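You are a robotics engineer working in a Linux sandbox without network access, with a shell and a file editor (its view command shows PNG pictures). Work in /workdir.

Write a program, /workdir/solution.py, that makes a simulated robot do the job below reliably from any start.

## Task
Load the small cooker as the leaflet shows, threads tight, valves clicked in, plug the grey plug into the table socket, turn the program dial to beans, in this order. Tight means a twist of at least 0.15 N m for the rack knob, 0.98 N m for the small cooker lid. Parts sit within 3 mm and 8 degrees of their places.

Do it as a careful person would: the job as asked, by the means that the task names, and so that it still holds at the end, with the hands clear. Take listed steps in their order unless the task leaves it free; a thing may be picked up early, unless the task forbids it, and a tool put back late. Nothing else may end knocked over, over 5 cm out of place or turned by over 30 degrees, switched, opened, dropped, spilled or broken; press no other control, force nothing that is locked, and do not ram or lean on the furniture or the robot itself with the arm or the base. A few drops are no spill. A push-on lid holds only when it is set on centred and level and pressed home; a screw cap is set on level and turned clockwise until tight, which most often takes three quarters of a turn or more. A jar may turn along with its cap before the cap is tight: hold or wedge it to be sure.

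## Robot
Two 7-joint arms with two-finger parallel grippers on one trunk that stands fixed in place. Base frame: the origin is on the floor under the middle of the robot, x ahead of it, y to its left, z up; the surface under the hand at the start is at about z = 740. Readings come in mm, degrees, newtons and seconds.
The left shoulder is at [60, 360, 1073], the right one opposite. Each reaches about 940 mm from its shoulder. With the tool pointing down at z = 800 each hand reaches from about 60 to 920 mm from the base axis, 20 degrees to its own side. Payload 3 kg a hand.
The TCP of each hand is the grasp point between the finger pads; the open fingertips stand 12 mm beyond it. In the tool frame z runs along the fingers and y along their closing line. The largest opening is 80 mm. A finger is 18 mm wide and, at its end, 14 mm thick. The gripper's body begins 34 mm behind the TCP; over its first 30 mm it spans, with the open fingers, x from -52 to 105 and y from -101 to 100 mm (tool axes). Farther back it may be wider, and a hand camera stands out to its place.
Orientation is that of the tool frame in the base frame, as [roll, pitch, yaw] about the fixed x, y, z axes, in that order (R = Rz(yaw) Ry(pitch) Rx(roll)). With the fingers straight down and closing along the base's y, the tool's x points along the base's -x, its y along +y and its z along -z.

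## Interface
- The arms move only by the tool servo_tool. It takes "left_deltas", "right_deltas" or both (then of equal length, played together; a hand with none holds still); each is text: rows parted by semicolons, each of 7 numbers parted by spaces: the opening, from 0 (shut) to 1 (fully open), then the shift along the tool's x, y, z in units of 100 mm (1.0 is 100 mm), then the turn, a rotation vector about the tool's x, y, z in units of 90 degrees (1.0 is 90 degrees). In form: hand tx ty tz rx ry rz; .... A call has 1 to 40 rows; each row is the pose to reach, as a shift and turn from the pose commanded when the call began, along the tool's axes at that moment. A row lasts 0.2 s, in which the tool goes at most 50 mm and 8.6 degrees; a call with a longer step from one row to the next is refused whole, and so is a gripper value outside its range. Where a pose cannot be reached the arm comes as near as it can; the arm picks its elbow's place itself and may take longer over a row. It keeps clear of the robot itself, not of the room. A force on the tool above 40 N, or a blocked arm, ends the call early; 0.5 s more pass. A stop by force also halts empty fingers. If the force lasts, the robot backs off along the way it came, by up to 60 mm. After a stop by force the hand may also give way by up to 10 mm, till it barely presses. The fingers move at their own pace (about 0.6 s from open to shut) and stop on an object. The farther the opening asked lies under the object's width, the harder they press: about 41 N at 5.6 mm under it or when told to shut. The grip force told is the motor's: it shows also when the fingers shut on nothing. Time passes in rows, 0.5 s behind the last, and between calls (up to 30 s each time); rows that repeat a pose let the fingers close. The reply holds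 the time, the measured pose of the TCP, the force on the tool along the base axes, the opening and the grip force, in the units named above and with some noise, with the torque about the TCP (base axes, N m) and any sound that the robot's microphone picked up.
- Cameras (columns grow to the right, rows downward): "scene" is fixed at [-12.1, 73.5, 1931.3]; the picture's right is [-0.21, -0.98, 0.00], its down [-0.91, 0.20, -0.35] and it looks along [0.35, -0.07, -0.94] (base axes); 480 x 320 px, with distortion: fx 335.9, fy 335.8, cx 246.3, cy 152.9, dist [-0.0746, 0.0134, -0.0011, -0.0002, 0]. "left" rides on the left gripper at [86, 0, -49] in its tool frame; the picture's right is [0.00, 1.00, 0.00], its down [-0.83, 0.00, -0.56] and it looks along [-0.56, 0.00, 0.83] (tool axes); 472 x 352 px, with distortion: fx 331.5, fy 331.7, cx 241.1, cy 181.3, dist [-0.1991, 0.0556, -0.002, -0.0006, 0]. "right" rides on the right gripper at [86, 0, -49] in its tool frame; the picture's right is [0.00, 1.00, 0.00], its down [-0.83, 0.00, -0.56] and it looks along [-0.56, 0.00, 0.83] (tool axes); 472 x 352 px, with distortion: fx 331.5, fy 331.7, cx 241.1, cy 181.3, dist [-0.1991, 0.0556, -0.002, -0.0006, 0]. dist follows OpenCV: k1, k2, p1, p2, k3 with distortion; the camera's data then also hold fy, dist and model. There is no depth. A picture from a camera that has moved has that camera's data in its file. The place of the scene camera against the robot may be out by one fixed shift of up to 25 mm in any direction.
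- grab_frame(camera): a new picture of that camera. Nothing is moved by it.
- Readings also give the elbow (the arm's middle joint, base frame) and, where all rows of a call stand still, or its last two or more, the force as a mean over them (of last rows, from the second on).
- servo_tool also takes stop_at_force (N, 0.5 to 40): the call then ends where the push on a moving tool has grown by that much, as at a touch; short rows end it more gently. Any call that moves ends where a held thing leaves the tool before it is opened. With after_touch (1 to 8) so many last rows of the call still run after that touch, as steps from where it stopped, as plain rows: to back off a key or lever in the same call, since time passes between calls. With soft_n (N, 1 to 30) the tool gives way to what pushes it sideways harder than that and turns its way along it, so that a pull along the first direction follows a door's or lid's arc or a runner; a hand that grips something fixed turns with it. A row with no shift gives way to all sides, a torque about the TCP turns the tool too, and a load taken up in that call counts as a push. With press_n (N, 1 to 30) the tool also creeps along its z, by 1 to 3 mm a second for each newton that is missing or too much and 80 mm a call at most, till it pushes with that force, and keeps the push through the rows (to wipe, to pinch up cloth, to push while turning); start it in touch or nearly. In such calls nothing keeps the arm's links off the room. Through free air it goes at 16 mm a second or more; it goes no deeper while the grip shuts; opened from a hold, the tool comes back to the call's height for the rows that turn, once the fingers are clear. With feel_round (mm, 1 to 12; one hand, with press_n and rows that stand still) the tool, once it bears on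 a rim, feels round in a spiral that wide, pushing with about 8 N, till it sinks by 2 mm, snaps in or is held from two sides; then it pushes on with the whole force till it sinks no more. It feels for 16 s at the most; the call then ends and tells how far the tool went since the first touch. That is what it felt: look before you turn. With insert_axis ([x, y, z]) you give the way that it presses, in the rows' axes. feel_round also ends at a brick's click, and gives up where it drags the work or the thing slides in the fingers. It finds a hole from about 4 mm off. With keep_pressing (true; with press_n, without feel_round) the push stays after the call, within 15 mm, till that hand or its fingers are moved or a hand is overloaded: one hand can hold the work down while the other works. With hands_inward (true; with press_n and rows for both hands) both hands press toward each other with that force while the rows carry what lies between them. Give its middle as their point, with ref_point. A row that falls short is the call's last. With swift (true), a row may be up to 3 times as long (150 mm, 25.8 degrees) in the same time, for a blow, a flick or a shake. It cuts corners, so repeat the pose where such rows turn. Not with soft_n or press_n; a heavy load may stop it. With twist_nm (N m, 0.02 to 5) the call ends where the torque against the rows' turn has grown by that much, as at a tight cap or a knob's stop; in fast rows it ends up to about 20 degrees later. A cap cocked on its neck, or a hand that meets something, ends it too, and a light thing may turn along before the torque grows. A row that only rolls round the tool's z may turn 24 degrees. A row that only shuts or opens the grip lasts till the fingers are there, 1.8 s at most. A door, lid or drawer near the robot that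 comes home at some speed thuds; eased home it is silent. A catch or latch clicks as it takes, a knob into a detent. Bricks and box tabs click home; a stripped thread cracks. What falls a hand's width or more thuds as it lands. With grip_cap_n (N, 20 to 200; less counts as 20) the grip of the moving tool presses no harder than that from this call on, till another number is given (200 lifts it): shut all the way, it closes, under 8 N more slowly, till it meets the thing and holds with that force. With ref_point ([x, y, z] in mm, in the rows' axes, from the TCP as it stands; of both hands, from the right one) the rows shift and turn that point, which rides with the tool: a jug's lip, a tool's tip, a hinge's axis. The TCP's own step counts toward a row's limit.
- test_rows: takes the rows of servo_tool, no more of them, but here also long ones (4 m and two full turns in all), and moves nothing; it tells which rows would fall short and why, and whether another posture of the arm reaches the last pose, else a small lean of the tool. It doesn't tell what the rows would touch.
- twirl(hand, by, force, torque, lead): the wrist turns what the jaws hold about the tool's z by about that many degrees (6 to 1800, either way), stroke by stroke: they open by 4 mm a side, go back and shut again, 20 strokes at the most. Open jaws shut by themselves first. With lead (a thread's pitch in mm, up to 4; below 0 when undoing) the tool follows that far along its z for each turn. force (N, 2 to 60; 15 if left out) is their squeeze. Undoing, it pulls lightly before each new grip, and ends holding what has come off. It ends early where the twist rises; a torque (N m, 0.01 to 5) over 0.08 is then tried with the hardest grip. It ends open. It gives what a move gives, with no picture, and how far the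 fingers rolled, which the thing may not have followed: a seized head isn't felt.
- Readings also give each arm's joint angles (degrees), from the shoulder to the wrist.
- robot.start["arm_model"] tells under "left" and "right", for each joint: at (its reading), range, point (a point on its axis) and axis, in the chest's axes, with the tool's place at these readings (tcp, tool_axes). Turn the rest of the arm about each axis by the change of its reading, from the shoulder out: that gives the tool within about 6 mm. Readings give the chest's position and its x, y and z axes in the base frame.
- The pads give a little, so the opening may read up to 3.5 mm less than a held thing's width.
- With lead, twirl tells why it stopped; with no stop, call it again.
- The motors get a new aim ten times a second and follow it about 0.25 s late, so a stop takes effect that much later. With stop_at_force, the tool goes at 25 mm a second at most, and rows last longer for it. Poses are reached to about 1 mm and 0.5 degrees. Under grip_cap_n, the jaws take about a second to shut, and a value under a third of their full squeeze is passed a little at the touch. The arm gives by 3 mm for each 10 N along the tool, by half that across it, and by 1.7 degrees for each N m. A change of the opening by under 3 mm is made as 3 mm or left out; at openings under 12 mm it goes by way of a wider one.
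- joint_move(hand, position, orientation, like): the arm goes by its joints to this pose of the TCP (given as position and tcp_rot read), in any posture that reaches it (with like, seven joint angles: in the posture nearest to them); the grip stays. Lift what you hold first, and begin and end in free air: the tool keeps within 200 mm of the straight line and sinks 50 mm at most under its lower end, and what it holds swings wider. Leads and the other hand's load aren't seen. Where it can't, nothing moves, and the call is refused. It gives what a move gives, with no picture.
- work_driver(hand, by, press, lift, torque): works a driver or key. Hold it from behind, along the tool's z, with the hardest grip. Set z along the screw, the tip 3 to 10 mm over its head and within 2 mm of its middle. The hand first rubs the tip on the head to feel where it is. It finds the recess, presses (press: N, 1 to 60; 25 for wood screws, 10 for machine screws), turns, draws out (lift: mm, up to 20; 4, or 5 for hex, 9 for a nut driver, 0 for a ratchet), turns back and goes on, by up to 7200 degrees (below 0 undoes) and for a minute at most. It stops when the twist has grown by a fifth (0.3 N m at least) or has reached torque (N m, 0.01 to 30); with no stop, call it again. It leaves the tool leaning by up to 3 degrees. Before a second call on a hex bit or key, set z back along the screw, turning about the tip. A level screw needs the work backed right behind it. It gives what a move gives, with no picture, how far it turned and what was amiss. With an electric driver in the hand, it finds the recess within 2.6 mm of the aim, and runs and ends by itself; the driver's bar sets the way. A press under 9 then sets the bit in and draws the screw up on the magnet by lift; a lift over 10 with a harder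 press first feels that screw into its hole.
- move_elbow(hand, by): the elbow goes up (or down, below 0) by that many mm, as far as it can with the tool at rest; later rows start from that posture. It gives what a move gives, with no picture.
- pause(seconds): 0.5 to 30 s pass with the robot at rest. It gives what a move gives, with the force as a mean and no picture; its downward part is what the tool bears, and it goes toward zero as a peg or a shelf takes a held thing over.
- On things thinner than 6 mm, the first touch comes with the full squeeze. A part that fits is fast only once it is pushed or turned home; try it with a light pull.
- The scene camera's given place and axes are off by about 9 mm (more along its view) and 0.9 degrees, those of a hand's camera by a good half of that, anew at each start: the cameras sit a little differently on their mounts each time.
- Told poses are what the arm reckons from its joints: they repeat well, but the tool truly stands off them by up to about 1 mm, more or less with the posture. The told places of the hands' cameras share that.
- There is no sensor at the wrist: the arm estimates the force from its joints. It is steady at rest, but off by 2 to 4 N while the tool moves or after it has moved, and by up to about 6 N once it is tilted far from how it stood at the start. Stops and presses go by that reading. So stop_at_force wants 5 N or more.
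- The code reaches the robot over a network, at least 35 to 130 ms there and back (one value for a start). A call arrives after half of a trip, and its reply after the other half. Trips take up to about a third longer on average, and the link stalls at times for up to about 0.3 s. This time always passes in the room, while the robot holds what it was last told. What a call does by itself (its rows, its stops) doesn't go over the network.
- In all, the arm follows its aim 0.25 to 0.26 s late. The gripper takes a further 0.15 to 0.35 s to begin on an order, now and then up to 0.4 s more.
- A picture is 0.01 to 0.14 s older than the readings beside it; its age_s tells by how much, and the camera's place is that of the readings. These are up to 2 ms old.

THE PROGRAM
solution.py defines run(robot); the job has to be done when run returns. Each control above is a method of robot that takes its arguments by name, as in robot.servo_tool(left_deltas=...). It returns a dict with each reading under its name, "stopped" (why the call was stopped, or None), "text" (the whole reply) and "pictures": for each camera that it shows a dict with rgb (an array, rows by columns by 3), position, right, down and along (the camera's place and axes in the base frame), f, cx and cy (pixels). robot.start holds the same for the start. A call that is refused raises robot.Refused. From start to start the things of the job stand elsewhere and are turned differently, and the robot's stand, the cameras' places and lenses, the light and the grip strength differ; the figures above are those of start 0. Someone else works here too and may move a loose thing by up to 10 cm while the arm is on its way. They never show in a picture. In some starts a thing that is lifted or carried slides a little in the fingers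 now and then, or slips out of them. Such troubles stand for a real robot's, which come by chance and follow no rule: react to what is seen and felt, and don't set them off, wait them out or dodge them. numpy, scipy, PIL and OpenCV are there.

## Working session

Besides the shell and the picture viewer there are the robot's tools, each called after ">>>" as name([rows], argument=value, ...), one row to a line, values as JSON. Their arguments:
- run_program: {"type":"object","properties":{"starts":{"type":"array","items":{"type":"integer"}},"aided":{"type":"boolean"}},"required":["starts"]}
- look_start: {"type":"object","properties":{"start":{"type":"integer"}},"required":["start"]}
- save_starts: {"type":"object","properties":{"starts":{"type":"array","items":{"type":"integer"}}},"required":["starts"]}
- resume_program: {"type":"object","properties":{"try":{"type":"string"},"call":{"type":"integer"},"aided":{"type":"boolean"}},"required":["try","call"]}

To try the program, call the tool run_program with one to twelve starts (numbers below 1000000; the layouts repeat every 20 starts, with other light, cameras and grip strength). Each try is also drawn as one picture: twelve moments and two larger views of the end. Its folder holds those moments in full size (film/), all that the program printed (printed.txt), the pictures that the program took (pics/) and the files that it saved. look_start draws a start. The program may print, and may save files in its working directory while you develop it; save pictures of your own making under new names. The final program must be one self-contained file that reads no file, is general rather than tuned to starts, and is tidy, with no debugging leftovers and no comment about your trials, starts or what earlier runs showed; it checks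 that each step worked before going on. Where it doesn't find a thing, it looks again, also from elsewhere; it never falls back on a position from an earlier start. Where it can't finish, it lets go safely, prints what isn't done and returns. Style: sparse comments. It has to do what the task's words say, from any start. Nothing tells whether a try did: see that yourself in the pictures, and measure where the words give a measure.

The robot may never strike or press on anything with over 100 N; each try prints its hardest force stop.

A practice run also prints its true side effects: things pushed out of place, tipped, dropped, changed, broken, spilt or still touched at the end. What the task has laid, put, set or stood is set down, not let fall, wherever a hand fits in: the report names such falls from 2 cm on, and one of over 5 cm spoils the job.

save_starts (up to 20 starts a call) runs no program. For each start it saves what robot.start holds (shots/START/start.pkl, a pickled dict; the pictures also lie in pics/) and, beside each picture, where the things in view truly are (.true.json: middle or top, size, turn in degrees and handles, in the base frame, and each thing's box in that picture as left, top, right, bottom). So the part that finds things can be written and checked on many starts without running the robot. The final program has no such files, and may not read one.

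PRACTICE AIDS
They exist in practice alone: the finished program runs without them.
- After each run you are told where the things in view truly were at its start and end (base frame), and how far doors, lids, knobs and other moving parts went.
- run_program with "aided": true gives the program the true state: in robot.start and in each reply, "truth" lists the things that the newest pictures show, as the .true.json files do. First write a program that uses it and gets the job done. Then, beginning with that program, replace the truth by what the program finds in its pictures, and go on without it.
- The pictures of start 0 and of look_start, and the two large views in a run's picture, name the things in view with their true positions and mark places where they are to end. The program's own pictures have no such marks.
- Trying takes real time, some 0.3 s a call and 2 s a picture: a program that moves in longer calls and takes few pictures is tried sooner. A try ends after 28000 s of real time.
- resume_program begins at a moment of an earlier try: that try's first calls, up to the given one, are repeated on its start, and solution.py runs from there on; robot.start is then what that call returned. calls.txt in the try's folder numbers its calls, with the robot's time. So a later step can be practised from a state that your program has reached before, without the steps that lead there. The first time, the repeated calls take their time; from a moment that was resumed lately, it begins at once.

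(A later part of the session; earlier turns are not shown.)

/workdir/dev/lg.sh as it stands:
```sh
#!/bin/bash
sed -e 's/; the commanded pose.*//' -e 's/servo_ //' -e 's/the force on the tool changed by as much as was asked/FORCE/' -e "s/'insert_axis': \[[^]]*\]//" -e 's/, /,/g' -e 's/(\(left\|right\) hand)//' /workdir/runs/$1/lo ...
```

View /workdir/runs/011_start2/film.png

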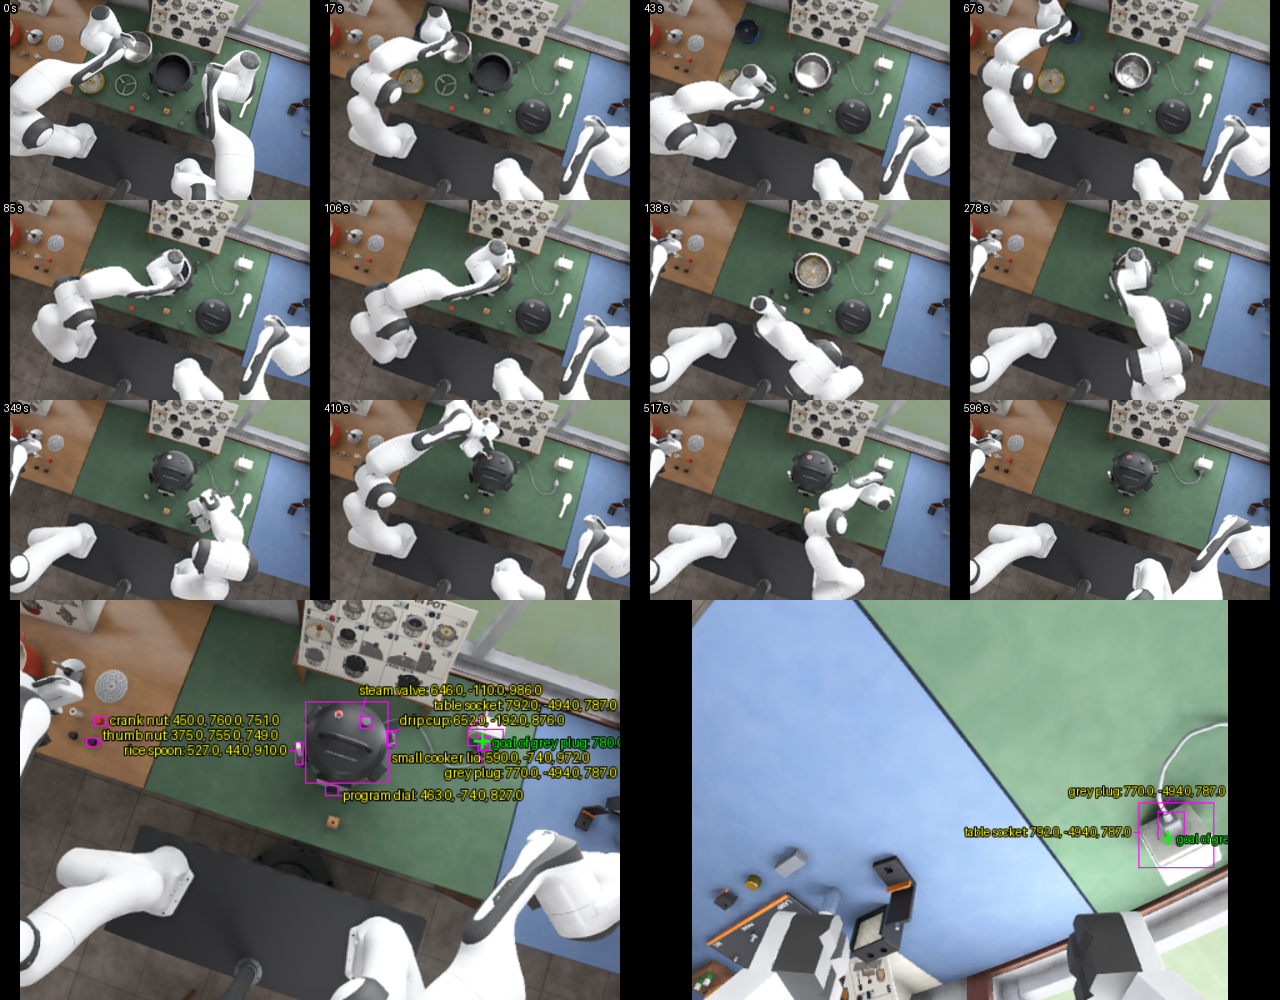

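```bash
cd /workdir && dev/lg.sh 011_start2 330 | awk '/STEP steam/,0' | grep -v "^    TRUTH.*held"
```

```text
STEP steam valve
PLAN steam valve right 8.2 [ 325. -224.  764.] [ 646.6 -109.   997.9] 55
#105 t349 r  p[364.5,-265.3,803.7] r[179.7,-55.3,133.4] F[1.0,-2.4,-0.4] M[0.07,-0.11,-0.24] gap 48.2 q[9,21,-10,143,43,69,10] 
    TRUTH 106_steam_look steam valve [325.0,-224.0,752.0] -107.0 0 [740.0,764.0] 
#107 t351 r  p[342.7,-243.4,782.9] r[-179.9,-54.8,133.1] F[1.5,-1.9,-1.7] M[0.05,-0.01,-0.3] gap 48.2 q[12,23,-9,146,48,65,8] 
#108 t353 r {'stop_at_force': 9} p[325.3,-224.0,763.8] r[-179.9,-54.8,132.7] F[0.7,-2.9,0.3] M[0.1,-0.15,-0.27] gap 48.2 q[14,25,-6,147,52,61,6] 
#109 t355 r {'grip_cap_n': 200} p[325.2,-224.0,763.7] r[-179.9,-54.8,132.7] F[0.8,-2.9,0.2] M[0.11,-0.12,-0.27] gap 25.9 q[14,25,-6,147,52,61,6] 
#110 t357 r  p[358.7,-260.2,798.0] r[-179.9,-54.8,132.6] F[2.5,-0.7,-0.9] M[-0.06,0.03,-0.12] gap 25.9 q[11,21,-10,144,44,68,9] 
   expected foot [ 358.7 -260.3  774. ] true foot [ 359. -260.  774.]
#112 t361 r  p[646.4,-108.5,1039.1] r[-179.9,-55.3,135.0] F[0.4,-2.5,-1.1] M[0.03,-0.05,-0.2] gap 26.0 q[14,38,-7,74,47,105,49] 
   expected foot [ 646.3 -108.4 1015.1] true foot [ 647. -108. 1016.]
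#114 t362 r  p[647.0,-108.9,1015.0] r[-179.7,-54.8,134.8] F[1.5,-2.4,0.2] M[0.12,-0.07,-0.28] gap 26.0 q[15,39,-7,76,46,103,48] 
#115 t364 r {'stop_at_force': 6} p[646.7,-109.3,1009.2] r[-179.6,-54.8,134.7] F[0.4,-2.3,1.1] M[0.04,-0.05,-0.17] gap 26.0 q[15,39,-7,76,46,102,47] stopped in row 6 : FORCE
#116 t367 r {'press_n': 22,'feel_round': 3,} p[646.0,-110.1,996.8] r[179.8,-55.0,135.3] F[1.1,-1.3,2.5] M[0.03,-0.02,-0.21] gap 26.0 q[14,40,-7,77,46,101,46] the right tool went since the first touch: [-0.8,-0.8,-12.4] | heard: snap | stopped in row 5 : it sank and bears again,or is held from two sides
steam click True
#117 t369 r  p[646.0,-110.1,996.8] r[179.8,-55.0,135.3] F[1.3,-1.2,0.6] M[0.0,0.0,-0.18] gap 40.0 q[14,40,-7,77,46,101,46] 
#118 t370 r  p[645.9,-110.3,1066.5] r[179.8,-55.0,135.3] F[0.8,-1.8,-0.3] M[0.1,-0.19,-0.31] gap 40.0 q[13,36,-6,73,46,107,51] 
    TRUTH 119_steam_look steam valve [646.0,-110.0,986.0] -105.0 0 [974.0,998.0] 
CONFIRM steam valve [-0.6 -1.   0.1]
STEP float valve
PLAN float valve left 17.5 [ 404.8 -244.3  756.3] [650.5 -24.7 993.3] 35
#120 t375 r  p[399.5,-599.9,1150.1] r[-180.0,0.0,145.1] F[2.5,1.0,1.2] M[0.23,0.35,0.16] gap 40.0 q[-2,-30,-28,133,-14,74,12] 
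#121 t384 l  p[371.7,-221.2,813.8] r[-179.9,-35.1,-35.1] F[-3.2,-0.8,2.1] M[0.1,-0.08,0.16] gap 31.6 q[44,39,17,110,-95,21,-73] 
    TRUTH 122_float_look float valve [413.0,-250.0,747.0] 145.0 91 [740.0,754.0] 
#123 t385 l  p[389.7,-233.5,782.2] r[-179.9,-35.1,-35.1] F[-3.0,-1.5,1.1] M[0.2,-0.14,0.06] gap 31.6 q[44,45,16,103,-97,21,-73] 
#124 t387 l {'stop_at_force': 9} p[404.9,-244.2,756.6] r[179.6,-34.8,-34.8] F[-4.3,-1.4,0.3] M[0.15,-0.35,0.37] gap 31.6 q[44,50,15,98,-97,20,-74] 
#125 t389 l {'grip_cap_n': 200} p[404.8,-244.2,756.5] r[179.6,-34.8,-34.8] F[-4.3,-1.4,0.2] M[0.15,-0.35,0.38] gap 12.3 q[44,50,15,98,-97,20,-74] 
#126 t391 l  p[377.0,-224.5,805.5] r[179.6,-34.8,-34.7] F[-2.0,-0.3,0.1] M[0.04,-0.26,0.07] gap 12.3 q[44,40,17,108,-95,21,-73] 
   expected foot [ 395.  -237.1  796.1] true foot [ 396.1 -223.5  796. ]
#128 t397 l  p[650.3,-25.7,1034.3] r[179.9,54.7,59.9] F[-1.4,-1.3,-0.4] M[-0.03,-0.02,0.12] gap 12.3 q[-3,40,33,82,35,73,-109] 
#129 t398 l  p[650.2,-24.5,1033.3] r[-179.5,55.1,60.3] F[-1.2,-1.7,-1.7] M[-0.2,0.09,0.17] gap 12.3 q[-4,40,33,81,35,74,-109] 
   expected foot [ 645.4  -32.5 1011.3] true foot [ 646.  -32. 1010.]
#131 t399 l  p[651.1,-24.8,1007.6] r[179.6,55.0,60.0] F[-1.3,-1.7,-1.3] M[0.0,0.04,0.2] gap 12.3 q[-3,42,33,83,35,71,-111] 
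#132 t400 l {'stop_at_force': 5} p[650.9,-25.5,1004.5] r[179.6,55.0,60.0] F[-2.1,-1.5,0.8] M[0.12,0.03,0.27] gap 12.3 q[-3,42,33,83,35,71,-111] stopped in row 4 : FORCE
#133 t407 l {'press_n': 10,'feel_round': 3,} p[650.4,-25.2,997.1] r[178.5,56.1,59.1] F[-1.4,-2.2,0.1] M[0.04,0.07,0.36] gap 12.3 q[-4,43,34,84,36,70,-113] the left tool went since the first touch: [-0.2,0.3,-4.3] | stopped in row 5 : it sank and bears again,or is held from two sides
float click False
#134 t409 l  p[650.5,-25.2,997.1] r[178.5,56.1,59.1] F[-1.3,-0.8,-0.4] M[0.03,0.1,0.34] gap 24.3 q[-4,43,34,84,36,70,-113] 
#135 t410 l  p[649.8,-25.0,1066.8] r[178.5,56.0,59.1] F[-1.2,-0.9,-0.9] M[-0.07,-0.01,0.04] gap 24.3 q[-5,38,35,81,36,75,-108] 
    TRUTH 136_float_look float valve [646.0,-33.0,987.0] 57.0 2 [974.0,999.0] 
CONFIRM float valve [ 0.1 -0.2  2.7]
#137 t416 l  p[648.1,-26.3,1037.6] r[-180.0,-0.1,165.1] F[-2.2,-0.7,1.2] M[0.17,-0.26,-0.06] gap 0.0 q[31,30,3,82,-1,69,19] 
#138 t416 l  p[647.4,-25.9,1019.0] r[-180.0,-0.1,165.1] F[-2.0,-1.4,2.1] M[0.18,-0.41,0.06] gap 0.0 q[31,30,3,83,-1,66,19] 
#139 t419 l {'stop_at_force': 6} p[647.5,-26.4,1008.2] r[-179.7,0.1,165.0] F[-2.3,-0.1,1.1] M[0.0,-0.39,0.04] gap 0.0 q[31,31,3,84,-1,65,19] heard: snap | stopped in row 9 : FORCE
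#140 t421 l {'press_n': 22,} p[647.7,-26.6,1007.8] r[-179.5,0.5,164.9] F[-7.8,4.3,21.2] M[-0.01,-0.25,0.01] gap 0.0 q[31,31,3,85,-1,64,19] 
float click False
#141 t422 l  p[648.0,-26.7,1064.7] r[-179.8,0.1,165.0] F[-1.4,-0.9,1.6] M[0.13,-0.16,-0.1] gap 0.0 q[31,29,3,79,-1,72,19] 
    TRUTH 142_float_look float valve [646.0,-34.0,984.0] 57.0 0 [972.0,996.0] 
CONFIRM float valve [ 0.1 -1.2  0.7]
STEP drip cup
PLAN drip cup right 11.4 [421.  45. 780.] [ 652.7 -191.9  893. ] 30
#143 t428 l  p[400.0,600.0,1149.9] r[-179.9,0.1,-145.1] F[-2.5,0.7,1.2] M[-0.16,-0.29,-0.08] gap 0.0 q[-2,-30,-28,133,-14,74,12] 
#144 t430 r  p[400.3,-599.6,1190.3] r[-180.0,0.0,145.1] F[2.2,0.2,0.3] M[0.18,-0.01,0.19] gap 58.0 q[-2,-30,-26,127,-13,80,12] 
#145 t434 joint_ r  p[390.2,62.0,1189.4] r[-180.0,30.0,151.8] F[2.3,-0.6,-0.9] M[0.2,0.08,0.22] gap 58.0 q[97,-7,-33,111,-35,79,100] 
#146 t437 r  p[390.4,60.8,841.0] r[-179.9,30.1,152.2] F[0.8,1.0,-0.9] M[0.23,0.07,0.11] gap 58.0 q[95,26,-37,130,-29,31,114] 
#147 t438 r  p[390.1,61.8,841.1] r[-179.9,30.1,152.2] F[1.9,-0.8,-0.4] M[0.3,0.15,0.2] gap 58.0 q[97,27,-39,130,-27,30,113] 
    TRUTH 148_drip _look drip cup [421.0,45.0,761.0] 62.0 0 [740.0,782.0] 
#149 t439 r  p[406.1,52.5,807.0] r[179.7,29.7,152.0] F[1.7,-0.1,0.5] M[0.26,0.28,0.33] gap 58.0 q[98,35,-42,130,-19,23,107] 
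#150 t441 r {'stop_at_force': 9} p[421.1,44.7,780.3] r[-179.8,30.0,151.7] F[0.2,0.6,0.5] M[0.18,-0.02,0.25] gap 58.0 q[98,41,-43,129,-10,20,101] 
#151 t444 r {'grip_cap_n': 25} p[420.9,44.6,780.4] r[-179.8,30.0,151.7] F[0.5,0.7,0.5] M[0.17,-0.02,0.28] gap 39.7 q[98,41,-43,129,-10,20,101] 
#152 t446 r  p[394.8,58.6,832.3] r[-179.8,30.0,151.7] F[1.6,0.7,-1.1] M[0.24,0.06,0.08] gap 39.7 q[106,34,-48,131,-12,27,103] 
   expected foot [394.7  58.5 792.3] true foot [394.  59. 792.]
#154 t453 r  p[653.4,-190.9,946.2] r[-179.8,30.0,-61.9] F[0.6,0.3,0.1] M[-0.04,0.01,0.12] gap 39.7 q[126,-83,-90,100,-54,79,-74] 
   expected foot [ 653.5 -190.8  906.2] true foot [ 654. -191.  905.]
#156 t454 r  p[652.6,-191.6,921.4] r[-179.8,30.0,-61.8] F[2.7,0.8,1.0] M[0.05,0.14,0.16] gap 39.7 q[126,-84,-92,101,-56,78,-75] 
#157 t455 r {'stop_at_force': 6} p[652.8,-191.7,915.7] r[-179.9,30.0,-61.8] F[1.6,-0.8,0.4] M[0.0,-0.02,-0.17] gap 39.7 q[126,-84,-93,101,-56,77,-76] stopped in row 3 : FORCE
#158 t461 r {'press_n': 10,'feel_round': 3,} p[651.3,-191.1,895.5] r[-179.8,30.8,-61.8] F[1.2,-1.4,0.9] M[0.11,0.16,0.04] gap 39.7 q[126,-85,-95,101,-56,76,-76] the right tool went since the first touch: [-1.4,0.8,-19.9] | stopped in row 5 : it sank and bears again,or is held from two sides
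#159 t462 r  p[651.3,-191.1,895.6] r[-179.8,30.8,-61.8] F[1.4,-1.4,-0.8] M[0.1,0.17,0.04] gap 53.7 q[126,-85,-95,101,-56,76,-76] 
#160 t464 r  p[667.4,-223.3,955.9] r[-179.8,30.8,-61.8] F[1.6,-1.0,-1.2] M[0.16,0.13,-0.11] gap 53.7 q[125,-79,-92,97,-49,80,-80] 
    TRUTH 161_drip _look drip cup [652.0,-192.0,876.0] -152.0 0 [855.0,897.0] 
CONFIRM drip cup [-0.7 -0.1  2. ]
STEP spoon
PLAN spoon right 4.7 [ 542.1 -587.9  756.3] [522.5  53.  930. ] 28
#162 t467 r  p[519.7,-222.8,1189.4] r[-179.8,30.7,-61.8] F[1.0,-0.8,-1.5] M[0.11,-0.05,-0.05] gap 35.9 q[108,-70,-64,112,-32,92,-65] 
#163 t472 joint_ r  p[508.9,-584.6,1190.5] r[179.8,28.1,173.9] F[3.3,0.6,0.1] M[0.19,0.27,0.2] gap 35.9 q[-28,-24,-1,135,15,44,-31] 
#164 t475 r  p[508.9,-585.5,817.2] r[180.0,27.9,173.8] F[2.1,0.3,-0.3] M[0.3,0.22,0.1] gap 35.9 q[-15,22,-5,134,110,8,-121] 
#165 t476 r  p[509.7,-584.0,818.5] r[180.0,27.9,174.3] F[1.7,-0.8,-0.3] M[0.3,0.14,0.16] gap 35.9 q[-15,21,-5,134,109,8,-121] 
    TRUTH 166_spoon_look rice spoon [562.0,-590.0,747.0] -96.0 90 [740.0,754.0] 
#167 t477 r  p[527.4,-586.8,784.3] r[-179.5,28.0,174.1] F[2.5,0.3,-0.7] M[0.19,0.24,0.08] gap 35.9 q[-13,29,-7,128,117,10,-127] 
#168 t480 r {'stop_at_force': 9} p[542.0,-588.0,756.8] r[180.0,28.1,173.9] F[2.4,-0.1,-0.2] M[0.16,0.26,0.22] gap 35.9 q[-12,34,-8,124,120,11,-129] 
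#169 t481 r {'grip_cap_n': 200} p[542.0,-588.0,756.9] r[180.0,28.1,173.9] F[2.5,-0.3,-0.3] M[0.18,0.26,0.22] gap 17.2 q[-12,34,-8,124,120,11,-129] 
#170 t483 r  p[513.9,-584.6,809.5] r[180.0,28.1,173.9] F[1.9,0.4,-1.1] M[0.04,0.22,0.04] gap 17.2 q[-13,23,-7,133,112,9,-123] 
   expected foot [ 618.3 -595.8  800.4] true foot [ 618.5 -595.9  799. ]
#172 t491 r  p[520.3,51.3,1011.0] r[-179.6,-62.0,-62.2] F[2.8,0.3,-0.3] M[0.22,0.11,0.02] gap 17.2 q[32,38,35,87,-66,109,-42] 
#173 t492 r  p[522.2,53.1,1008.4] r[-179.6,-62.0,-62.2] F[-0.1,-0.9,-1.3] M[0.21,-0.02,0.35] gap 17.2 q[32,39,35,86,-66,109,-42] 
   expected foot [526.9  45.1 903.4] true foot [527.  44. 902.]
#175 t493 r  p[522.9,53.3,982.7] r[179.4,-61.8,-61.3] F[2.0,-1.0,-0.4] M[0.4,0.18,0.09] gap 17.2 q[31,42,36,86,-68,108,-41] 
#176 t496 r {'stop_at_force': 6} p[523.0,53.9,930.8] r[179.4,-61.9,-61.3] F[2.2,-0.9,0.8] M[0.44,0.19,0.18] gap 17.2 q[32,46,34,86,-68,106,-37] stopped in row 13 : FORCE
#177 t498 r  p[523.1,53.4,930.9] r[179.4,-61.8,-61.7] F[2.0,-0.1,0.4] M[0.39,0.17,0.12] gap 31.2 q[32,46,34,86,-68,106,-37] 
#178 t499 r  p[494.2,107.3,963.6] r[179.4,-61.8,-61.6] F[0.2,-0.3,-1.5] M[0.17,0.14,0.09] gap 31.2 q[40,50,34,75,-67,113,-40] 
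    TRUTH 179_spoon_look rice spoon [527.0,44.0,910.0] 27.0 0 [825.0,995.0] 
CONFIRM spoon [ 0.1 -0.8  0. ]
STEP plug
PLAN plug right 5.9 [ 676.5 -494.   758. ] [ 761.5 -494.   792.8] 35
#180 t503 r  p[494.5,107.6,1190.1] r[179.3,-61.8,-61.6] F[1.5,-0.1,0.0] M[0.29,0.17,0.05] gap 48.2 q[45,40,33,58,-71,127,-62] 
#181 t508 joint_ r  p[519.5,-494.1,1190.1] r[-180.0,-35.1,0.0] F[3.1,-0.6,-2.0] M[0.38,0.22,-0.01] gap 48.2 q[-82,-52,48,138,67,64,119] 
#182 t511 r  p[636.4,-494.4,814.6] r[-179.9,-34.9,0.0] F[2.7,0.9,-1.1] M[0.12,0.23,0.05] gap 48.2 q[-129,-56,119,125,121,41,86] 
#183 t512 r  p[635.9,-493.3,815.8] r[-179.9,-34.9,-0.1] F[2.3,-0.6,-0.9] M[0.23,0.24,0.14] gap 48.2 q[-129,-56,119,125,121,40,86] 
    TRUTH 184_plug_look grey plug [685.0,-494.0,752.0] -90.0 90 [740.0,764.0] 
#185 t513 r  p[658.1,-494.3,784.1] r[-179.9,-34.9,-0.1] F[2.7,-0.1,0.0] M[0.17,0.42,-0.01] gap 48.2 q[-133,-61,122,119,124,41,87] 
#186 t515 r {'stop_at_force': 9} p[677.1,-493.8,758.8] r[179.5,-35.0,0.3] F[1.0,1.8,-1.2] M[0.02,0.08,0.08] gap 48.2 q[-135,-66,125,114,126,40,88] 
#187 t517 r {'grip_cap_n': 200} p[677.1,-493.7,758.7] r[179.5,-35.0,0.3] F[1.0,1.6,-1.0] M[0.02,0.1,0.11] gap 26.5 q[-135,-66,125,114,126,40,88] 
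#188 t519 r  p[642.5,-494.2,807.0] r[179.5,-35.0,0.3] F[2.9,0.3,-2.0] M[0.4,0.18,0.18] gap 26.5 q[-130,-58,120,124,122,40,86] 
   expected foot [ 658.5 -494.3  789. ] true foot [ 658.5 -495.   788. ]
#190 t521 r  p[710.2,-493.7,793.4] r[-179.8,-35.0,-0.1] F[2.1,-0.9,-0.9] M[0.23,0.29,0.18] gap 26.5 q[-136,-64,122,110,118,40,95] 
   expected foot [ 726.2 -493.6  775.4] true foot [ 725.5 -494.   775. ]
#192 t522 r  p[735.3,-494.1,792.6] r[-179.8,-35.0,-0.1] F[1.6,0.3,-0.2] M[0.09,0.18,-0.04] gap 26.5 q[-138,-67,123,105,116,39,98] 
#193 t524 r {'stop_at_force': 7} p[743.6,-494.1,793.4] r[-179.8,-35.0,-0.1] F[2.9,0.3,-2.3] M[0.14,0.34,0.18] gap 26.5 q[-139,-67,123,103,115,39,100] stopped in row 6 : FORCE
#194 t529 r {'press_n': 30,'feel_round': 3,} p[762.2,-493.5,793.4] r[179.8,-34.4,0.4] F[1.2,-0.2,-2.8] M[0.21,0.13,0.04] gap 26.5 q[-140,-69,123,99,112,39,104] the right tool went since the first touch: [11.7,-0.1,0.3] | heard: snap | stopped in row 5 : it sank and bears again,or is held from two sides
plug click True
#195 t530 r  p[762.9,-492.9,792.4] r[179.8,-34.4,0.4] F[2.4,0.4,-1.4] M[0.07,0.08,0.0] gap 44.5 q[-140,-69,123,99,112,39,104] 
#196 t532 r  p[722.4,-493.3,850.7] r[179.8,-34.4,0.4] F[2.7,1.0,-2.3] M[0.23,0.29,-0.02] gap 44.5 q[-134,-60,118,111,109,41,101] 
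    TRUTH 197_plug_look grey plug [770.0,-494.0,787.0] -90.0 90 [775.0,799.0] 
CONFIRM plug [0.  0.  0.2]
STEP dial
#198 t536 r  p[521.0,-493.6,1190.3] r[179.8,-34.3,0.4] F[2.6,0.0,-1.0] M[0.3,0.15,-0.15] gap 55.5 q[-83,-53,48,138,66,65,119] 
#199 t541 joint_ r  p[399.9,-73.7,1189.9] r[179.4,-74.9,0.7] F[3.9,-0.1,-1.9] M[0.11,0.08,-0.22] gap 55.5 q[3,-51,38,156,-69,18,-76] 
#200 t544 r  p[400.9,-72.9,827.0] r[-179.6,-75.1,-0.3] F[3.6,0.0,0.4] M[0.03,0.39,-0.11] gap 55.5 q[-52,-51,118,148,-107,32,10] 
#201 t545 r  p[399.8,-74.4,827.1] r[-179.7,-75.1,-0.3] F[4.0,0.0,-0.5] M[0.09,0.27,-0.09] gap 55.5 q[-51,-51,118,148,-107,33,10] 
#202 t547 r  p[423.5,-73.8,826.7] r[114.2,-56.6,61.6] F[3.1,0.9,-1.8] M[0.04,0.05,-0.18] gap 55.5 q[-54,-56,118,144,-92,30,-30] 
#203 t549 r {'stop_at_force': 8} p[450.4,-74.1,827.1] r[114.2,-56.6,61.6] F[2.0,-0.6,-2.3] M[0.21,-0.12,-0.09] gap 55.5 q[-58,-58,117,141,-96,28,-28] 
#204 t551 r {'grip_cap_n': 20} p[450.2,-73.6,826.9] r[114.3,-56.7,61.6] F[2.7,1.8,-1.6] M[0.14,0.01,-0.15] gap 36.0 q[-58,-58,117,141,-96,28,-28] 
#205 t555 r  p[450.2,-73.6,826.9] r[-106.2,-46.0,-67.9] F[2.8,2.9,-0.9] M[-0.06,0.45,-0.28] gap 36.0 q[-67,-46,126,146,-130,48,63] 
#206 t556 r  p[450.6,-74.4,827.7] r[-106.2,-46.0,-67.9] F[3.9,0.4,-1.1] M[0.05,0.15,-0.29] gap 55.0 q[-67,-46,126,146,-130,48,63] 
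#207 t558 r  p[423.5,-74.4,827.1] r[-105.7,-45.6,-68.5] F[5.0,-1.1,-2.5] M[0.19,0.12,-0.07] gap 55.0 q[-64,-43,127,149,-125,50,61] 
#208 t561 r  p[424.1,-73.9,826.6] r[103.2,-40.3,70.2] F[3.0,0.2,-0.7] M[0.17,0.16,-0.15] gap 36.0 q[-56,-54,121,143,-86,36,-53] 
#209 t563 r {'stop_at_force': 8} p[449.7,-74.0,827.0] r[103.2,-40.4,70.1] F[2.3,-0.3,-1.2] M[0.03,0.18,-0.19] gap 36.0 q[-60,-56,120,140,-89,34,-51] 
#210 t566 r {'grip_cap_n': 20} p[449.7,-73.7,826.6] r[103.0,-40.1,70.3] F[2.9,0.3,-0.7] M[0.05,0.05,-0.07] gap 12.0 q[-60,-56,120,140,-89,34,-52] 
#211 t570 r  p[449.9,-73.4,826.5] r[-105.8,-45.7,-68.3] F[1.5,3.1,-3.7] M[0.04,-0.16,-0.37] gap 12.0 q[-69,-44,128,146,-129,50,62] 
#212 t572 r  p[450.1,-74.2,827.5] r[-105.8,-45.7,-68.3] F[2.6,-0.7,-2.4] M[0.0,0.09,-0.1] gap 36.0 q[-69,-44,128,146,-130,50,62] 
#213 t574 r  p[424.2,-74.1,826.8] r[-105.9,-46.0,-68.5] F[2.1,0.4,-1.4] M[0.18,0.15,-0.31] gap 36.0 q[-66,-42,128,149,-126,51,60] 
#214 t577 r  p[424.1,-73.9,827.1] r[103.2,-40.0,70.3] F[2.4,-2.0,-2.1] M[0.3,0.02,-0.08] gap 55.0 q[-57,-52,122,143,-88,38,-53] 
#215 t579 r {'stop_at_force': 8} p[449.6,-73.8,827.2] r[103.4,-40.3,69.8] F[4.1,-0.7,-1.0] M[0.01,0.21,-0.2] gap 55.0 q[-61,-54,122,140,-90,36,-52] 
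#216 t581 r {'grip_cap_n': 20} p[449.6,-73.5,826.7] r[103.4,-40.4,69.9] F[4.0,2.0,-1.2] M[0.12,0.15,-0.05] gap 36.0 q[-61,-54,122,140,-90,36,-52] 
#217 t584 r  p[449.7,-73.5,826.8] r[-160.1,-74.1,-19.1] F[2.6,4.2,-1.1] M[-0.27,0.09,-0.21] gap 36.9 q[-65,-47,122,143,-118,38,18] 
#218 t586 r  p[449.7,-73.5,826.8] r[-160.1,-74.1,-19.0] F[2.9,-0.1,-1.4] M[0.2,0.01,-0.18] gap 54.8 q[-65,-47,122,143,-118,38,18] 
#219 t588 r  p[425.0,-75.2,827.8] r[-156.2,-73.8,-23.3] F[3.0,-0.2,-1.4] M[0.22,0.14,-0.16] gap 54.8 q[-60,-46,122,146,-114,39,17] 
#220 t589 r  p[389.0,-74.4,826.9] r[-179.3,-75.2,-0.5] F[5.0,0.4,-1.4] M[0.19,0.22,-0.18] gap 54.8 q[-54,-44,122,150,-106,39,8] 
    TRUTH 221_dial_look program dial [463.0,-74.0,827.0] None None None 210.0
    TRUTH 221_dial_look small cooker [588.0,-76.0,832.0] -90.0 0 [740.0,925.0] 
#222 t596 r  p[400.6,-599.2,1150.1] r[-179.8,-0.3,145.1] F[1.3,0.6,-1.8] M[0.19,0.05,0.1] gap 54.8 q[-55,-27,17,133,8,74,-7] 
```

```bash
cd /workdir && dev/lg.sh 011_start1 260 | awk '/STEP pot/,/STEP plug/' | grep -v "^#.*servo" | head -120
```

```text
STEP pot
PLAN pot left 6.7 [710.  259.1 867. ] [628.9  -0.2 939. ] 0
#4 t12 l  p[709.9,258.3,936.4] r[-179.9,0.3,102.1] F[0.5,0.5,-0.7] M[-0.12,0.01,0.02] gap 39.9 q[2,27,8,101,-4,52,-66] 
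    TRUTH 005_pot_look small inner pot [620.0,240.0,810.0] -93.0 0 [740.0,880.0] 
#6 t13 l  p[710.1,259.4,898.7] r[179.9,-0.1,102.1] F[-0.4,1.4,-0.8] M[-0.22,-0.12,0.02] gap 39.9 q[2,31,8,102,-6,48,-66] 
#7 t15 l {'stop_at_force': 9} p[710.2,258.5,867.4] r[179.9,-0.1,102.1] F[-0.1,0.0,-0.3] M[-0.05,-0.03,0.12] gap 39.9 q[2,34,7,102,-6,44,-65] 
#8 t17 l {'grip_cap_n': 200} p[709.9,258.9,867.6] r[-179.9,-0.1,101.7] F[-0.6,0.6,0.6] M[0.23,0.15,-0.02] gap 4.0 q[2,34,8,102,-6,45,-66] 
#9 t19 l  p[710.2,259.3,926.9] r[-180.0,-0.1,101.9] F[-0.8,0.3,-5.6] M[-0.01,-0.54,-0.03] gap 4.0 q[2,28,8,101,-5,51,-66] 
    TRUTH 010_pot_held small inner pot [622.0,238.0,868.0] -92.0 1 [797.0,940.0] 
   expected foot [620.1 240.5 799.9] true foot [622. 238. 797.]
#11 t22 l  p[628.9,-0.2,1087.6] r[179.9,0.1,104.7] F[0.4,0.7,-4.9] M[-0.02,-0.43,-0.04] gap 4.0 q[18,23,17,86,-7,72,-39] 
    TRUTH 012_pot_held small inner pot [542.0,-26.0,1029.0] -89.0 1 [957.0,1100.0] 
   expected foot [540.2 -23.7 960.4] true foot [542. -26. 957.]
#13 t24 l  p[629.1,-0.2,1062.2] r[-179.7,0.0,105.2] F[0.2,0.3,-5.9] M[-0.02,-0.53,0.04] gap 4.0 q[18,24,17,88,-7,69,-38] 
#14 t30 l {'stop_at_force': 10} p[629.0,-0.2,937.3] r[-179.7,0.0,105.1] F[-0.5,0.0,-2.3] M[0.2,-0.51,0.05] gap 4.0 q[19,31,16,97,-9,54,-37] stopped in row 27 : FORCE
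#15 t31 l  p[629.0,-0.1,937.3] r[-179.7,0.0,105.1] F[-0.3,0.3,0.5] M[-0.08,-0.27,-0.02] gap 29.8 q[19,31,16,97,-9,54,-37] 
#16 t32 l  p[628.2,-0.5,1007.8] r[-179.7,0.0,105.1] F[-0.8,-0.3,-0.1] M[-0.05,-0.1,-0.09] gap 29.8 q[18,26,16,93,-8,62,-38] 
    TRUTH 017_pot_look small inner pot [542.0,-23.0,870.0] -90.0 0 [800.0,940.0] 
CONFIRM pot [2. 1. 0.]
STEP rack
PLAN rack left 10.9 [376. 206. 845.] [540. -24. 908.] 0
#18 t38 l  p[375.4,205.8,914.6] r[-180.0,0.3,-175.9] F[-0.3,0.0,-0.4] M[-0.05,-0.01,0.09] gap 50.0 q[12,-18,16,164,8,33,24] 
    TRUTH 019_rack_look pan rack [376.0,206.0,796.0] -96.0 0 [740.0,852.0] 
    TRUTH 019_rack_look rack knob [278.0,325.0,751.0] 29.0 0 [740.0,762.0] 
#20 t39 l  p[376.0,205.5,877.1] r[179.9,-0.1,-175.9] F[-0.2,0.6,-0.3] M[-0.17,-0.07,-0.02] gap 50.0 q[11,-10,16,165,6,25,26] 
#21 t41 l {'stop_at_force': 9} p[376.3,206.0,844.7] r[179.9,0.0,-175.9] F[-1.0,0.7,-1.0] M[-0.13,-0.13,0.05] gap 50.0 q[10,-3,17,165,2,18,29] 
#22 t43 l {'grip_cap_n': 200} p[376.2,206.0,844.6] r[179.9,0.0,-175.9] F[-1.0,0.7,-1.0] M[-0.15,-0.13,0.03] gap 10.9 q[10,-3,17,165,2,18,28] 
#23 t45 l  p[376.4,206.0,904.7] r[179.9,0.0,-175.9] F[-0.7,1.1,-2.5] M[-0.19,-0.16,-0.08] gap 10.9 q[12,-16,16,164,8,31,24] 
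    TRUTH 024_rack_held pan rack [376.0,206.0,856.0] -95.0 0 [800.0,912.0] 
   expected foot [376.4 206.2 799.7] true foot [376. 206. 800.]
#25 t49 l  p[540.0,-23.7,1083.3] r[-179.8,-0.1,-170.2] F[1.2,0.9,-2.2] M[-0.16,0.05,-0.04] gap 10.9 q[15,12,25,102,-5,67,52] 
    TRUTH 026_rack_held pan rack [539.0,-24.0,1035.0] -90.0 0 [978.0,1091.0] 
   expected foot [539.9 -24.1 978.3] true foot [539. -24. 978.]
#27 t50 l  p[539.9,-23.8,1057.6] r[-179.8,-0.1,-170.2] F[1.1,0.1,-1.0] M[-0.05,0.0,0.0] gap 10.9 q[16,13,25,105,-6,63,52] 
#28 t57 l {'stop_at_force': 8} p[539.9,-24.6,907.8] r[-179.8,0.0,-170.2] F[-0.2,0.9,0.0] M[-0.17,0.02,0.09] gap 10.9 q[18,25,22,112,-12,45,56] stopped in row 33 : FORCE
#29 t59 l  p[539.9,-24.6,907.8] r[-179.8,0.0,-170.2] F[0.0,1.4,0.1] M[-0.19,0.06,0.09] gap 40.9 q[18,25,22,112,-12,45,56] 
#30 t60 l  p[539.7,-23.9,977.8] r[-179.8,0.0,-170.2] F[0.4,0.2,-1.2] M[-0.17,-0.11,-0.11] gap 40.9 q[17,18,23,110,-9,53,54] 
    TRUTH 031_rack_look pan rack [539.0,-25.0,859.0] -90.0 0 [803.0,915.0] 
    TRUTH 031_rack_look rack knob [278.0,325.0,751.0] 29.0 0 [740.0,762.0] 
CONFIRM rack [-1. -1.  0.]
STEP bean pan
PLAN bean pan left 7.0 [642.  493.  785.5] [539.  -25.  908.5] 0
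#32 t66 l  p[643.2,492.6,855.8] r[179.9,0.0,139.0] F[0.6,1.0,-0.5] M[-0.12,-0.11,0.07] gap 55.0 q[-18,26,5,117,-4,37,-51] 
    TRUTH 033_bean _look bean pan [642.0,493.0,761.0] 139.0 0 [740.0,782.0] 
#34 t67 l  p[641.8,493.2,817.8] r[179.9,0.0,139.0] F[1.0,0.5,0.4] M[-0.21,0.14,0.07] gap 55.0 q[-17,31,4,117,-4,33,-51] 
#35 t69 l {'stop_at_force': 9} p[641.9,492.7,785.6] r[179.9,0.0,139.0] F[0.7,0.8,-0.3] M[-0.17,0.0,0.09] gap 55.0 q[-17,35,4,116,-5,30,-51] 
#36 t71 l {'grip_cap_n': 200} p[641.9,492.8,785.7] r[-180.0,0.0,139.0] F[0.1,0.7,-0.6] M[-0.04,-0.1,0.12] gap 24.6 q[-17,35,4,116,-5,30,-51] 
#37 t73 l  p[641.8,493.3,844.9] r[-179.9,-0.1,139.0] F[-0.1,0.6,-5.6] M[-0.12,-0.09,-0.04] gap 24.6 q[-18,27,5,117,-4,36,-51] 
    TRUTH 038_bean _held bean pan [642.0,493.0,820.0] 139.0 0 [799.0,842.0] 
   expected foot [641.7 493.3 799.4] true foot [642. 493. 799.]
#39 t78 l  p[538.2,-24.9,1018.6] r[179.9,0.0,135.0] F[0.1,0.1,-6.0] M[-0.11,-0.03,-0.05] gap 24.6 q[11,16,30,108,-10,58,0] 
    TRUTH 040_bean _held bean pan [538.0,-25.0,994.0] 135.0 0 [973.0,1015.0] 
   expected foot [538.3 -24.8 973.1] true foot [538. -25. 973.]
#41 t79 l  p[539.6,-25.6,991.8] r[179.9,0.0,134.9] F[0.7,0.8,-5.2] M[-0.13,-0.14,0.05] gap 24.6 q[12,18,30,109,-11,55,1] 
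#42 t83 l {'stop_at_force': 8} p[539.3,-25.7,905.3] r[-179.8,0.1,134.8] F[0.8,1.1,-4.8] M[-0.22,0.0,0.08] gap 24.6 q[14,26,27,112,-16,45,4] stopped in row 20 : FORCE
#43 t85 l  p[539.3,-25.7,905.3] r[-179.8,0.1,134.8] F[0.8,1.2,-0.2] M[-0.19,-0.01,0.07] gap 49.6 q[14,26,27,112,-16,45,4] 
#44 t86 l  p[539.0,-25.2,975.7] r[-179.8,0.1,134.8] F[0.5,0.6,-1.2] M[-0.13,-0.01,-0.01] gap 49.6 q[12,19,29,110,-11,53,1] 
    TRUTH 045_bean _look bean pan [539.0,-27.0,840.0] 133.0 0 [819.0,861.0] 
CONFIRM bean pan [ 0. -2.  0.]
STEP rice pan
PLAN rice pan left 12.7 [372.  478.  785.5] [539.  -27.  908.5] 0
#46 t92 l  p[372.2,477.5,855.0] r[-180.0,0.0,38.9] F[0.2,0.1,-0.1] M[-0.1,-0.03,0.05] gap 54.6 q[-2,-8,-21,168,-9,20,-156] 
    TRUTH 047_rice _look rice pan [372.0,478.0,761.0] 114.0 0 [740.0,782.0] 
#48 t93 l  p[372.1,478.4,818.0] r[-180.0,-0.1,38.9] F[0.1,0.2,-0.1] M[-0.1,-0.02,0.05] gap 54.6 q[2,2,-22,167,4,11,-164] 
#49 t95 l {'stop_at_force': 9} p[371.9,477.9,785.5] r[-180.0,-0.1,38.9] F[-0.5,0.3,0.1] M[-0.02,-0.17,0.13] gap 54.6 q[-6,10,-9,165,21,5,-177] 
#50 t97 l {'grip_cap_n': 200} p[371.9,477.9,785.5] r[-180.0,-0.1,39.4] F[-1.4,-0.5,1.4] M[0.09,-0.18,0.2] gap 24.8 q[-6,10,-9,165,21,5,-177] 
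#51 t99 l  p[371.7,477.6,845.2] r[-180.0,0.0,39.3] F[0.8,0.1,-4.6] M[-0.04,0.04,-0.08] gap 24.6 q[1,-6,-24,168,-8,17,-156] 
    TRUTH 052_rice _held rice pan [372.0,478.0,821.0] 112.0 0 [800.0,842.0] 
   expected foot [371.7 477.6 799.7] true foot [372. 478. 800.]
#53 t104 l  p[538.6,-26.2,1017.7] r[180.0,0.2,44.7] F[0.0,0.7,-4.7] M[-0.13,0.08,-0.1] gap 24.6 q[26,15,14,108,-4,58,-94] 
    TRUTH 054_rice _held rice pan [539.0,-26.0,993.0] 117.0 0 [972.0,1014.0] 
   expected foot [538.5 -26.3 972.2] true foot [539. -26. 972.]
#55 t105 l  p[539.5,-27.1,993.1] r[-179.8,-0.2,45.2] F[0.8,1.2,-3.5] M[-0.27,-0.03,-0.07] gap 24.6 q[27,17,13,109,-5,55,-93] 
#56 t109 l {'stop_at_force': 8} p[539.2,-27.9,906.4] r[-180.0,-0.2,45.2] F[0.9,0.1,-2.7] M[-0.08,0.06,0.09] gap 24.6 q[27,24,13,112,-8,45,-91] stopped in row 20 : FORCE
#57 t111 l  p[539.2,-27.9,906.4] r[-180.0,-0.2,45.2] F[0.6,0.1,0.4] M[-0.06,0.11,0.05] gap 49.6 q[27,24,13,112,-8,45,-91] 
#58 t112 l  p[538.9,-28.5,976.5] r[-180.0,-0.2,45.1] F[0.2,0.0,-0.9] M[-0.09,-0.09,-0.01] gap 49.6 q[26,18,14,110,-6,53,-92] 
    TRUTH 059_rice _look rice pan [540.0,-28.0,882.0] 118.0 0 [861.0,903.0] 
CONFIRM rice pan [ 1. -1.  0.]
STEP knob
PLAN knob right 11.1 [278. 325. 757.] [539. -27. 920.] 0
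#60 t119 l  p[399.4,600.0,1150.0] r[180.0,0.1,-144.8] F[1.3,0.7,-0.5] M[-0.14,-0.07,-0.02] gap 49.6 q[-22,-26,-11,133,-5,73,4] 
#61 t127 r  p[276.9,324.8,826.2] r[-179.9,0.0,-46.0] F[0.8,-1.2,0.1] M[0.13,0.03,-0.07] gap 50.0 q[43,56,39,82,-39,56,-42] 
    TRUTH 062_knob_look rack knob [278.0,325.0,751.0] 29.0 0 [740.0,762.0] 
#63 t128 r  p[278.3,324.9,789.7] r[-179.9,0.0,-46.0] F[-0.2,-0.9,-0.4] M[0.03,0.13,-0.07] gap 50.0 q[45,59,37,81,-40,53,-42] 
#64 t130 r {'stop_at_force': 9} p[277.7,324.7,756.3] r[-179.9,0.0,-46.0] F[1.3,-0.2,0.9] M[0.22,0.19,-0.01] gap 50.0 q[46,63,35,79,-41,51,-41] 
#65 t132 r {'grip_cap_n': 200} p[278.2,324.6,757.0] r[179.9,-0.1,-46.0] F[1.3,-0.3,0.2] M[0.03,0.21,-0.05] gap 28.1 q[46,63,35,79,-41,51,-42] 
#66 t134 r  p[278.1,325.1,816.7] r[179.9,-0.1,-46.0] F[0.8,-0.1,-0.2] M[0.08,0.07,-0.07] gap 28.1 q[44,57,38,82,-38,55,-42] 
    TRUTH 067_knob_held rack knob [278.0,325.0,812.0] 29.0 0 [800.0,823.0] 
   expected foot [278.1 325.1 799.7] true foot [278. 325. 800.]
#68 t138 r  p[539.7,-26.9,963.0] r[-180.0,-0.1,-45.2] F[1.4,-1.2,0.4] M[0.11,0.25,-0.01] gap 28.1 q[-9,19,46,118,-18,50,-88] 
    TRUTH 069_knob_held rack knob [540.0,-27.0,958.0] 30.0 0 [947.0,969.0] 
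   expected foot [539.7 -26.9 946. ] true foot [540. -27. 947.]
#70 t140 r  p[538.5,-26.5,937.2] r[179.9,-0.1,-44.7] F[1.6,-0.9,0.8] M[0.26,0.19,-0.02] gap 28.1 q[-7,21,44,118,-20,48,-87] 
#71 t142 r {'stop_at_force': 6} p[538.6,-26.5,925.1] r[179.9,-0.2,-44.7] F[0.3,-1.3,1.0] M[0.15,0.18,0.0] gap 28.1 q[-7,23,43,119,-22,46,-86] stopped in row 8 : FORCE
knob short 5.100000000000023
#72 t206 twirl r {'by': 1200,'force': 20,'torque': 0.25,'lead': 1} p[539.6,-27.5,922.2] r[179.2,0.1,114.4] F[0.6,-1.0,0.8] M[0.14,0.09,-0.08] gap 43.7 q[31,17,4,120,-2,42,102] fingers rolled: 1100.0 | strokes: 7
    TRUTH 073_rack_look pan rack [539.0,-26.0,859.0] -89.0 0 [803.0,915.0] 
    TRUTH 073_rack_look rack knob [539.0,-26.0,917.0] 9.0 0 [906.0,928.0] 
#74 t271 twirl r {'by': 1200,'force': 20,'torque': 0.25,'lead': 1} p[539.2,-27.2,920.7] r[179.3,0.3,114.0] F[0.4,-1.2,-0.8] M[0.13,0.14,-0.08] gap 44.5 q[33,17,2,120,-1,42,102] fingers rolled: 900.0 | strokes: 6
    TRUTH 075_rack_look pan rack [539.0,-27.0,859.0] -89.0 0 [803.0,915.0] 
    TRUTH 075_rack_look rack knob [539.0,-27.0,914.0] -172.0 0 [903.0,925.0] 
#76 t296 twirl r {'by': 1200,'force': 20,'torque': 0.25,'lead': 1} p[540.2,-27.4,919.7] r[-179.8,0.8,-174.6] F[0.7,-0.8,1.1] M[0.04,0.15,-0.09] gap 44.3 q[24,17,11,120,-6,42,33] fingers rolled: 135.0 | strokes: 3 | stopped: the twist at the wrist rose to the t
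    TRUTH 077_rack_look pan rack [539.0,-27.0,859.0] -89.0 0 [803.0,915.0] 
    TRUTH 077_rack_look rack knob [539.0,-27.0,914.0] 19.0 0 [903.0,925.0] 
#78 t298 r  p[540.2,-27.4,919.6] r[-179.8,0.8,-174.6] F[0.5,-0.4,1.1] M[0.01,0.14,-0.1] gap 58.4 q[24,17,11,120,-6,42,33] 
#79 t299 r  p[538.9,-27.2,989.7] r[-179.8,0.8,-174.6] F[1.1,-0.6,0.0] M[0.1,0.2,-0.09] gap 58.4 q[23,11,12,117,-4,51,32] 
    TRUTH 080_knob_look rack knob [539.0,-27.0,914.0] 19.0 0 [903.0,925.0] 
CONFIRM knob [0. 0. 0.]
STEP lid
PLAN lid right 6.2 [ 400.8 -316.2  824. ] [ 530.1  -31.2 1010. ] 0
#81 t303 r  p[401.4,-317.4,894.4] r[-180.0,0.0,179.3] F[0.2,0.1,0.1] M[0.01,0.03,0.0] gap 55.2 q[10,-15,-3,166,-2,29,9] 
#82 t304 r  p[400.5,-315.7,893.6] r[180.0,0.0,178.8] F[1.0,0.2,0.7] M[-0.05,0.1,-0.09] gap 55.2 q[10,-14,-3,166,-1,28,10] 
    TRUTH 083_lid_look small cooker lid [401.0,-304.0,786.0] -1.0 0 [740.0,832.0] 
    TRUTH 083_lid_look small cooker [538.0,-26.0,832.0] -90.0 0 [740.0,925.0] 
#84 t305 r  p[400.8,-315.5,856.7] r[180.0,0.0,178.8] F[-0.1,-0.5,0.5] M[0.06,-0.06,-0.01] gap 55.2 q[10,-6,-3,166,-1,20,9] 
#85 t307 r {'stop_at_force': 9} p[401.1,-316.9,823.7] r[-180.0,0.0,179.3] F[0.3,-0.5,2.1] M[0.1,0.09,0.01] gap 55.2 q[10,2,-3,166,0,13,8] 
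#86 t309 r {'grip_cap_n': 200} p[401.1,-316.9,823.7] r[-179.9,0.0,179.2] F[0.1,-1.1,2.3] M[0.3,0.13,-0.03] gap 17.4 q[10,2,-3,166,0,13,8] 
#87 t311 r  p[400.9,-317.4,883.5] r[-179.8,-0.1,179.3] F[0.6,-0.1,-6.6] M[0.02,0.16,-0.09] gap 17.4 q[9,-12,-2,166,-2,26,9] 
    TRUTH 088_lid_held small cooker lid [401.0,-305.0,846.0] -1.0 0 [800.0,892.0] 
   expected foot [ 400.9 -305.5  799.5] true foot [ 401. -305.  800.]
```

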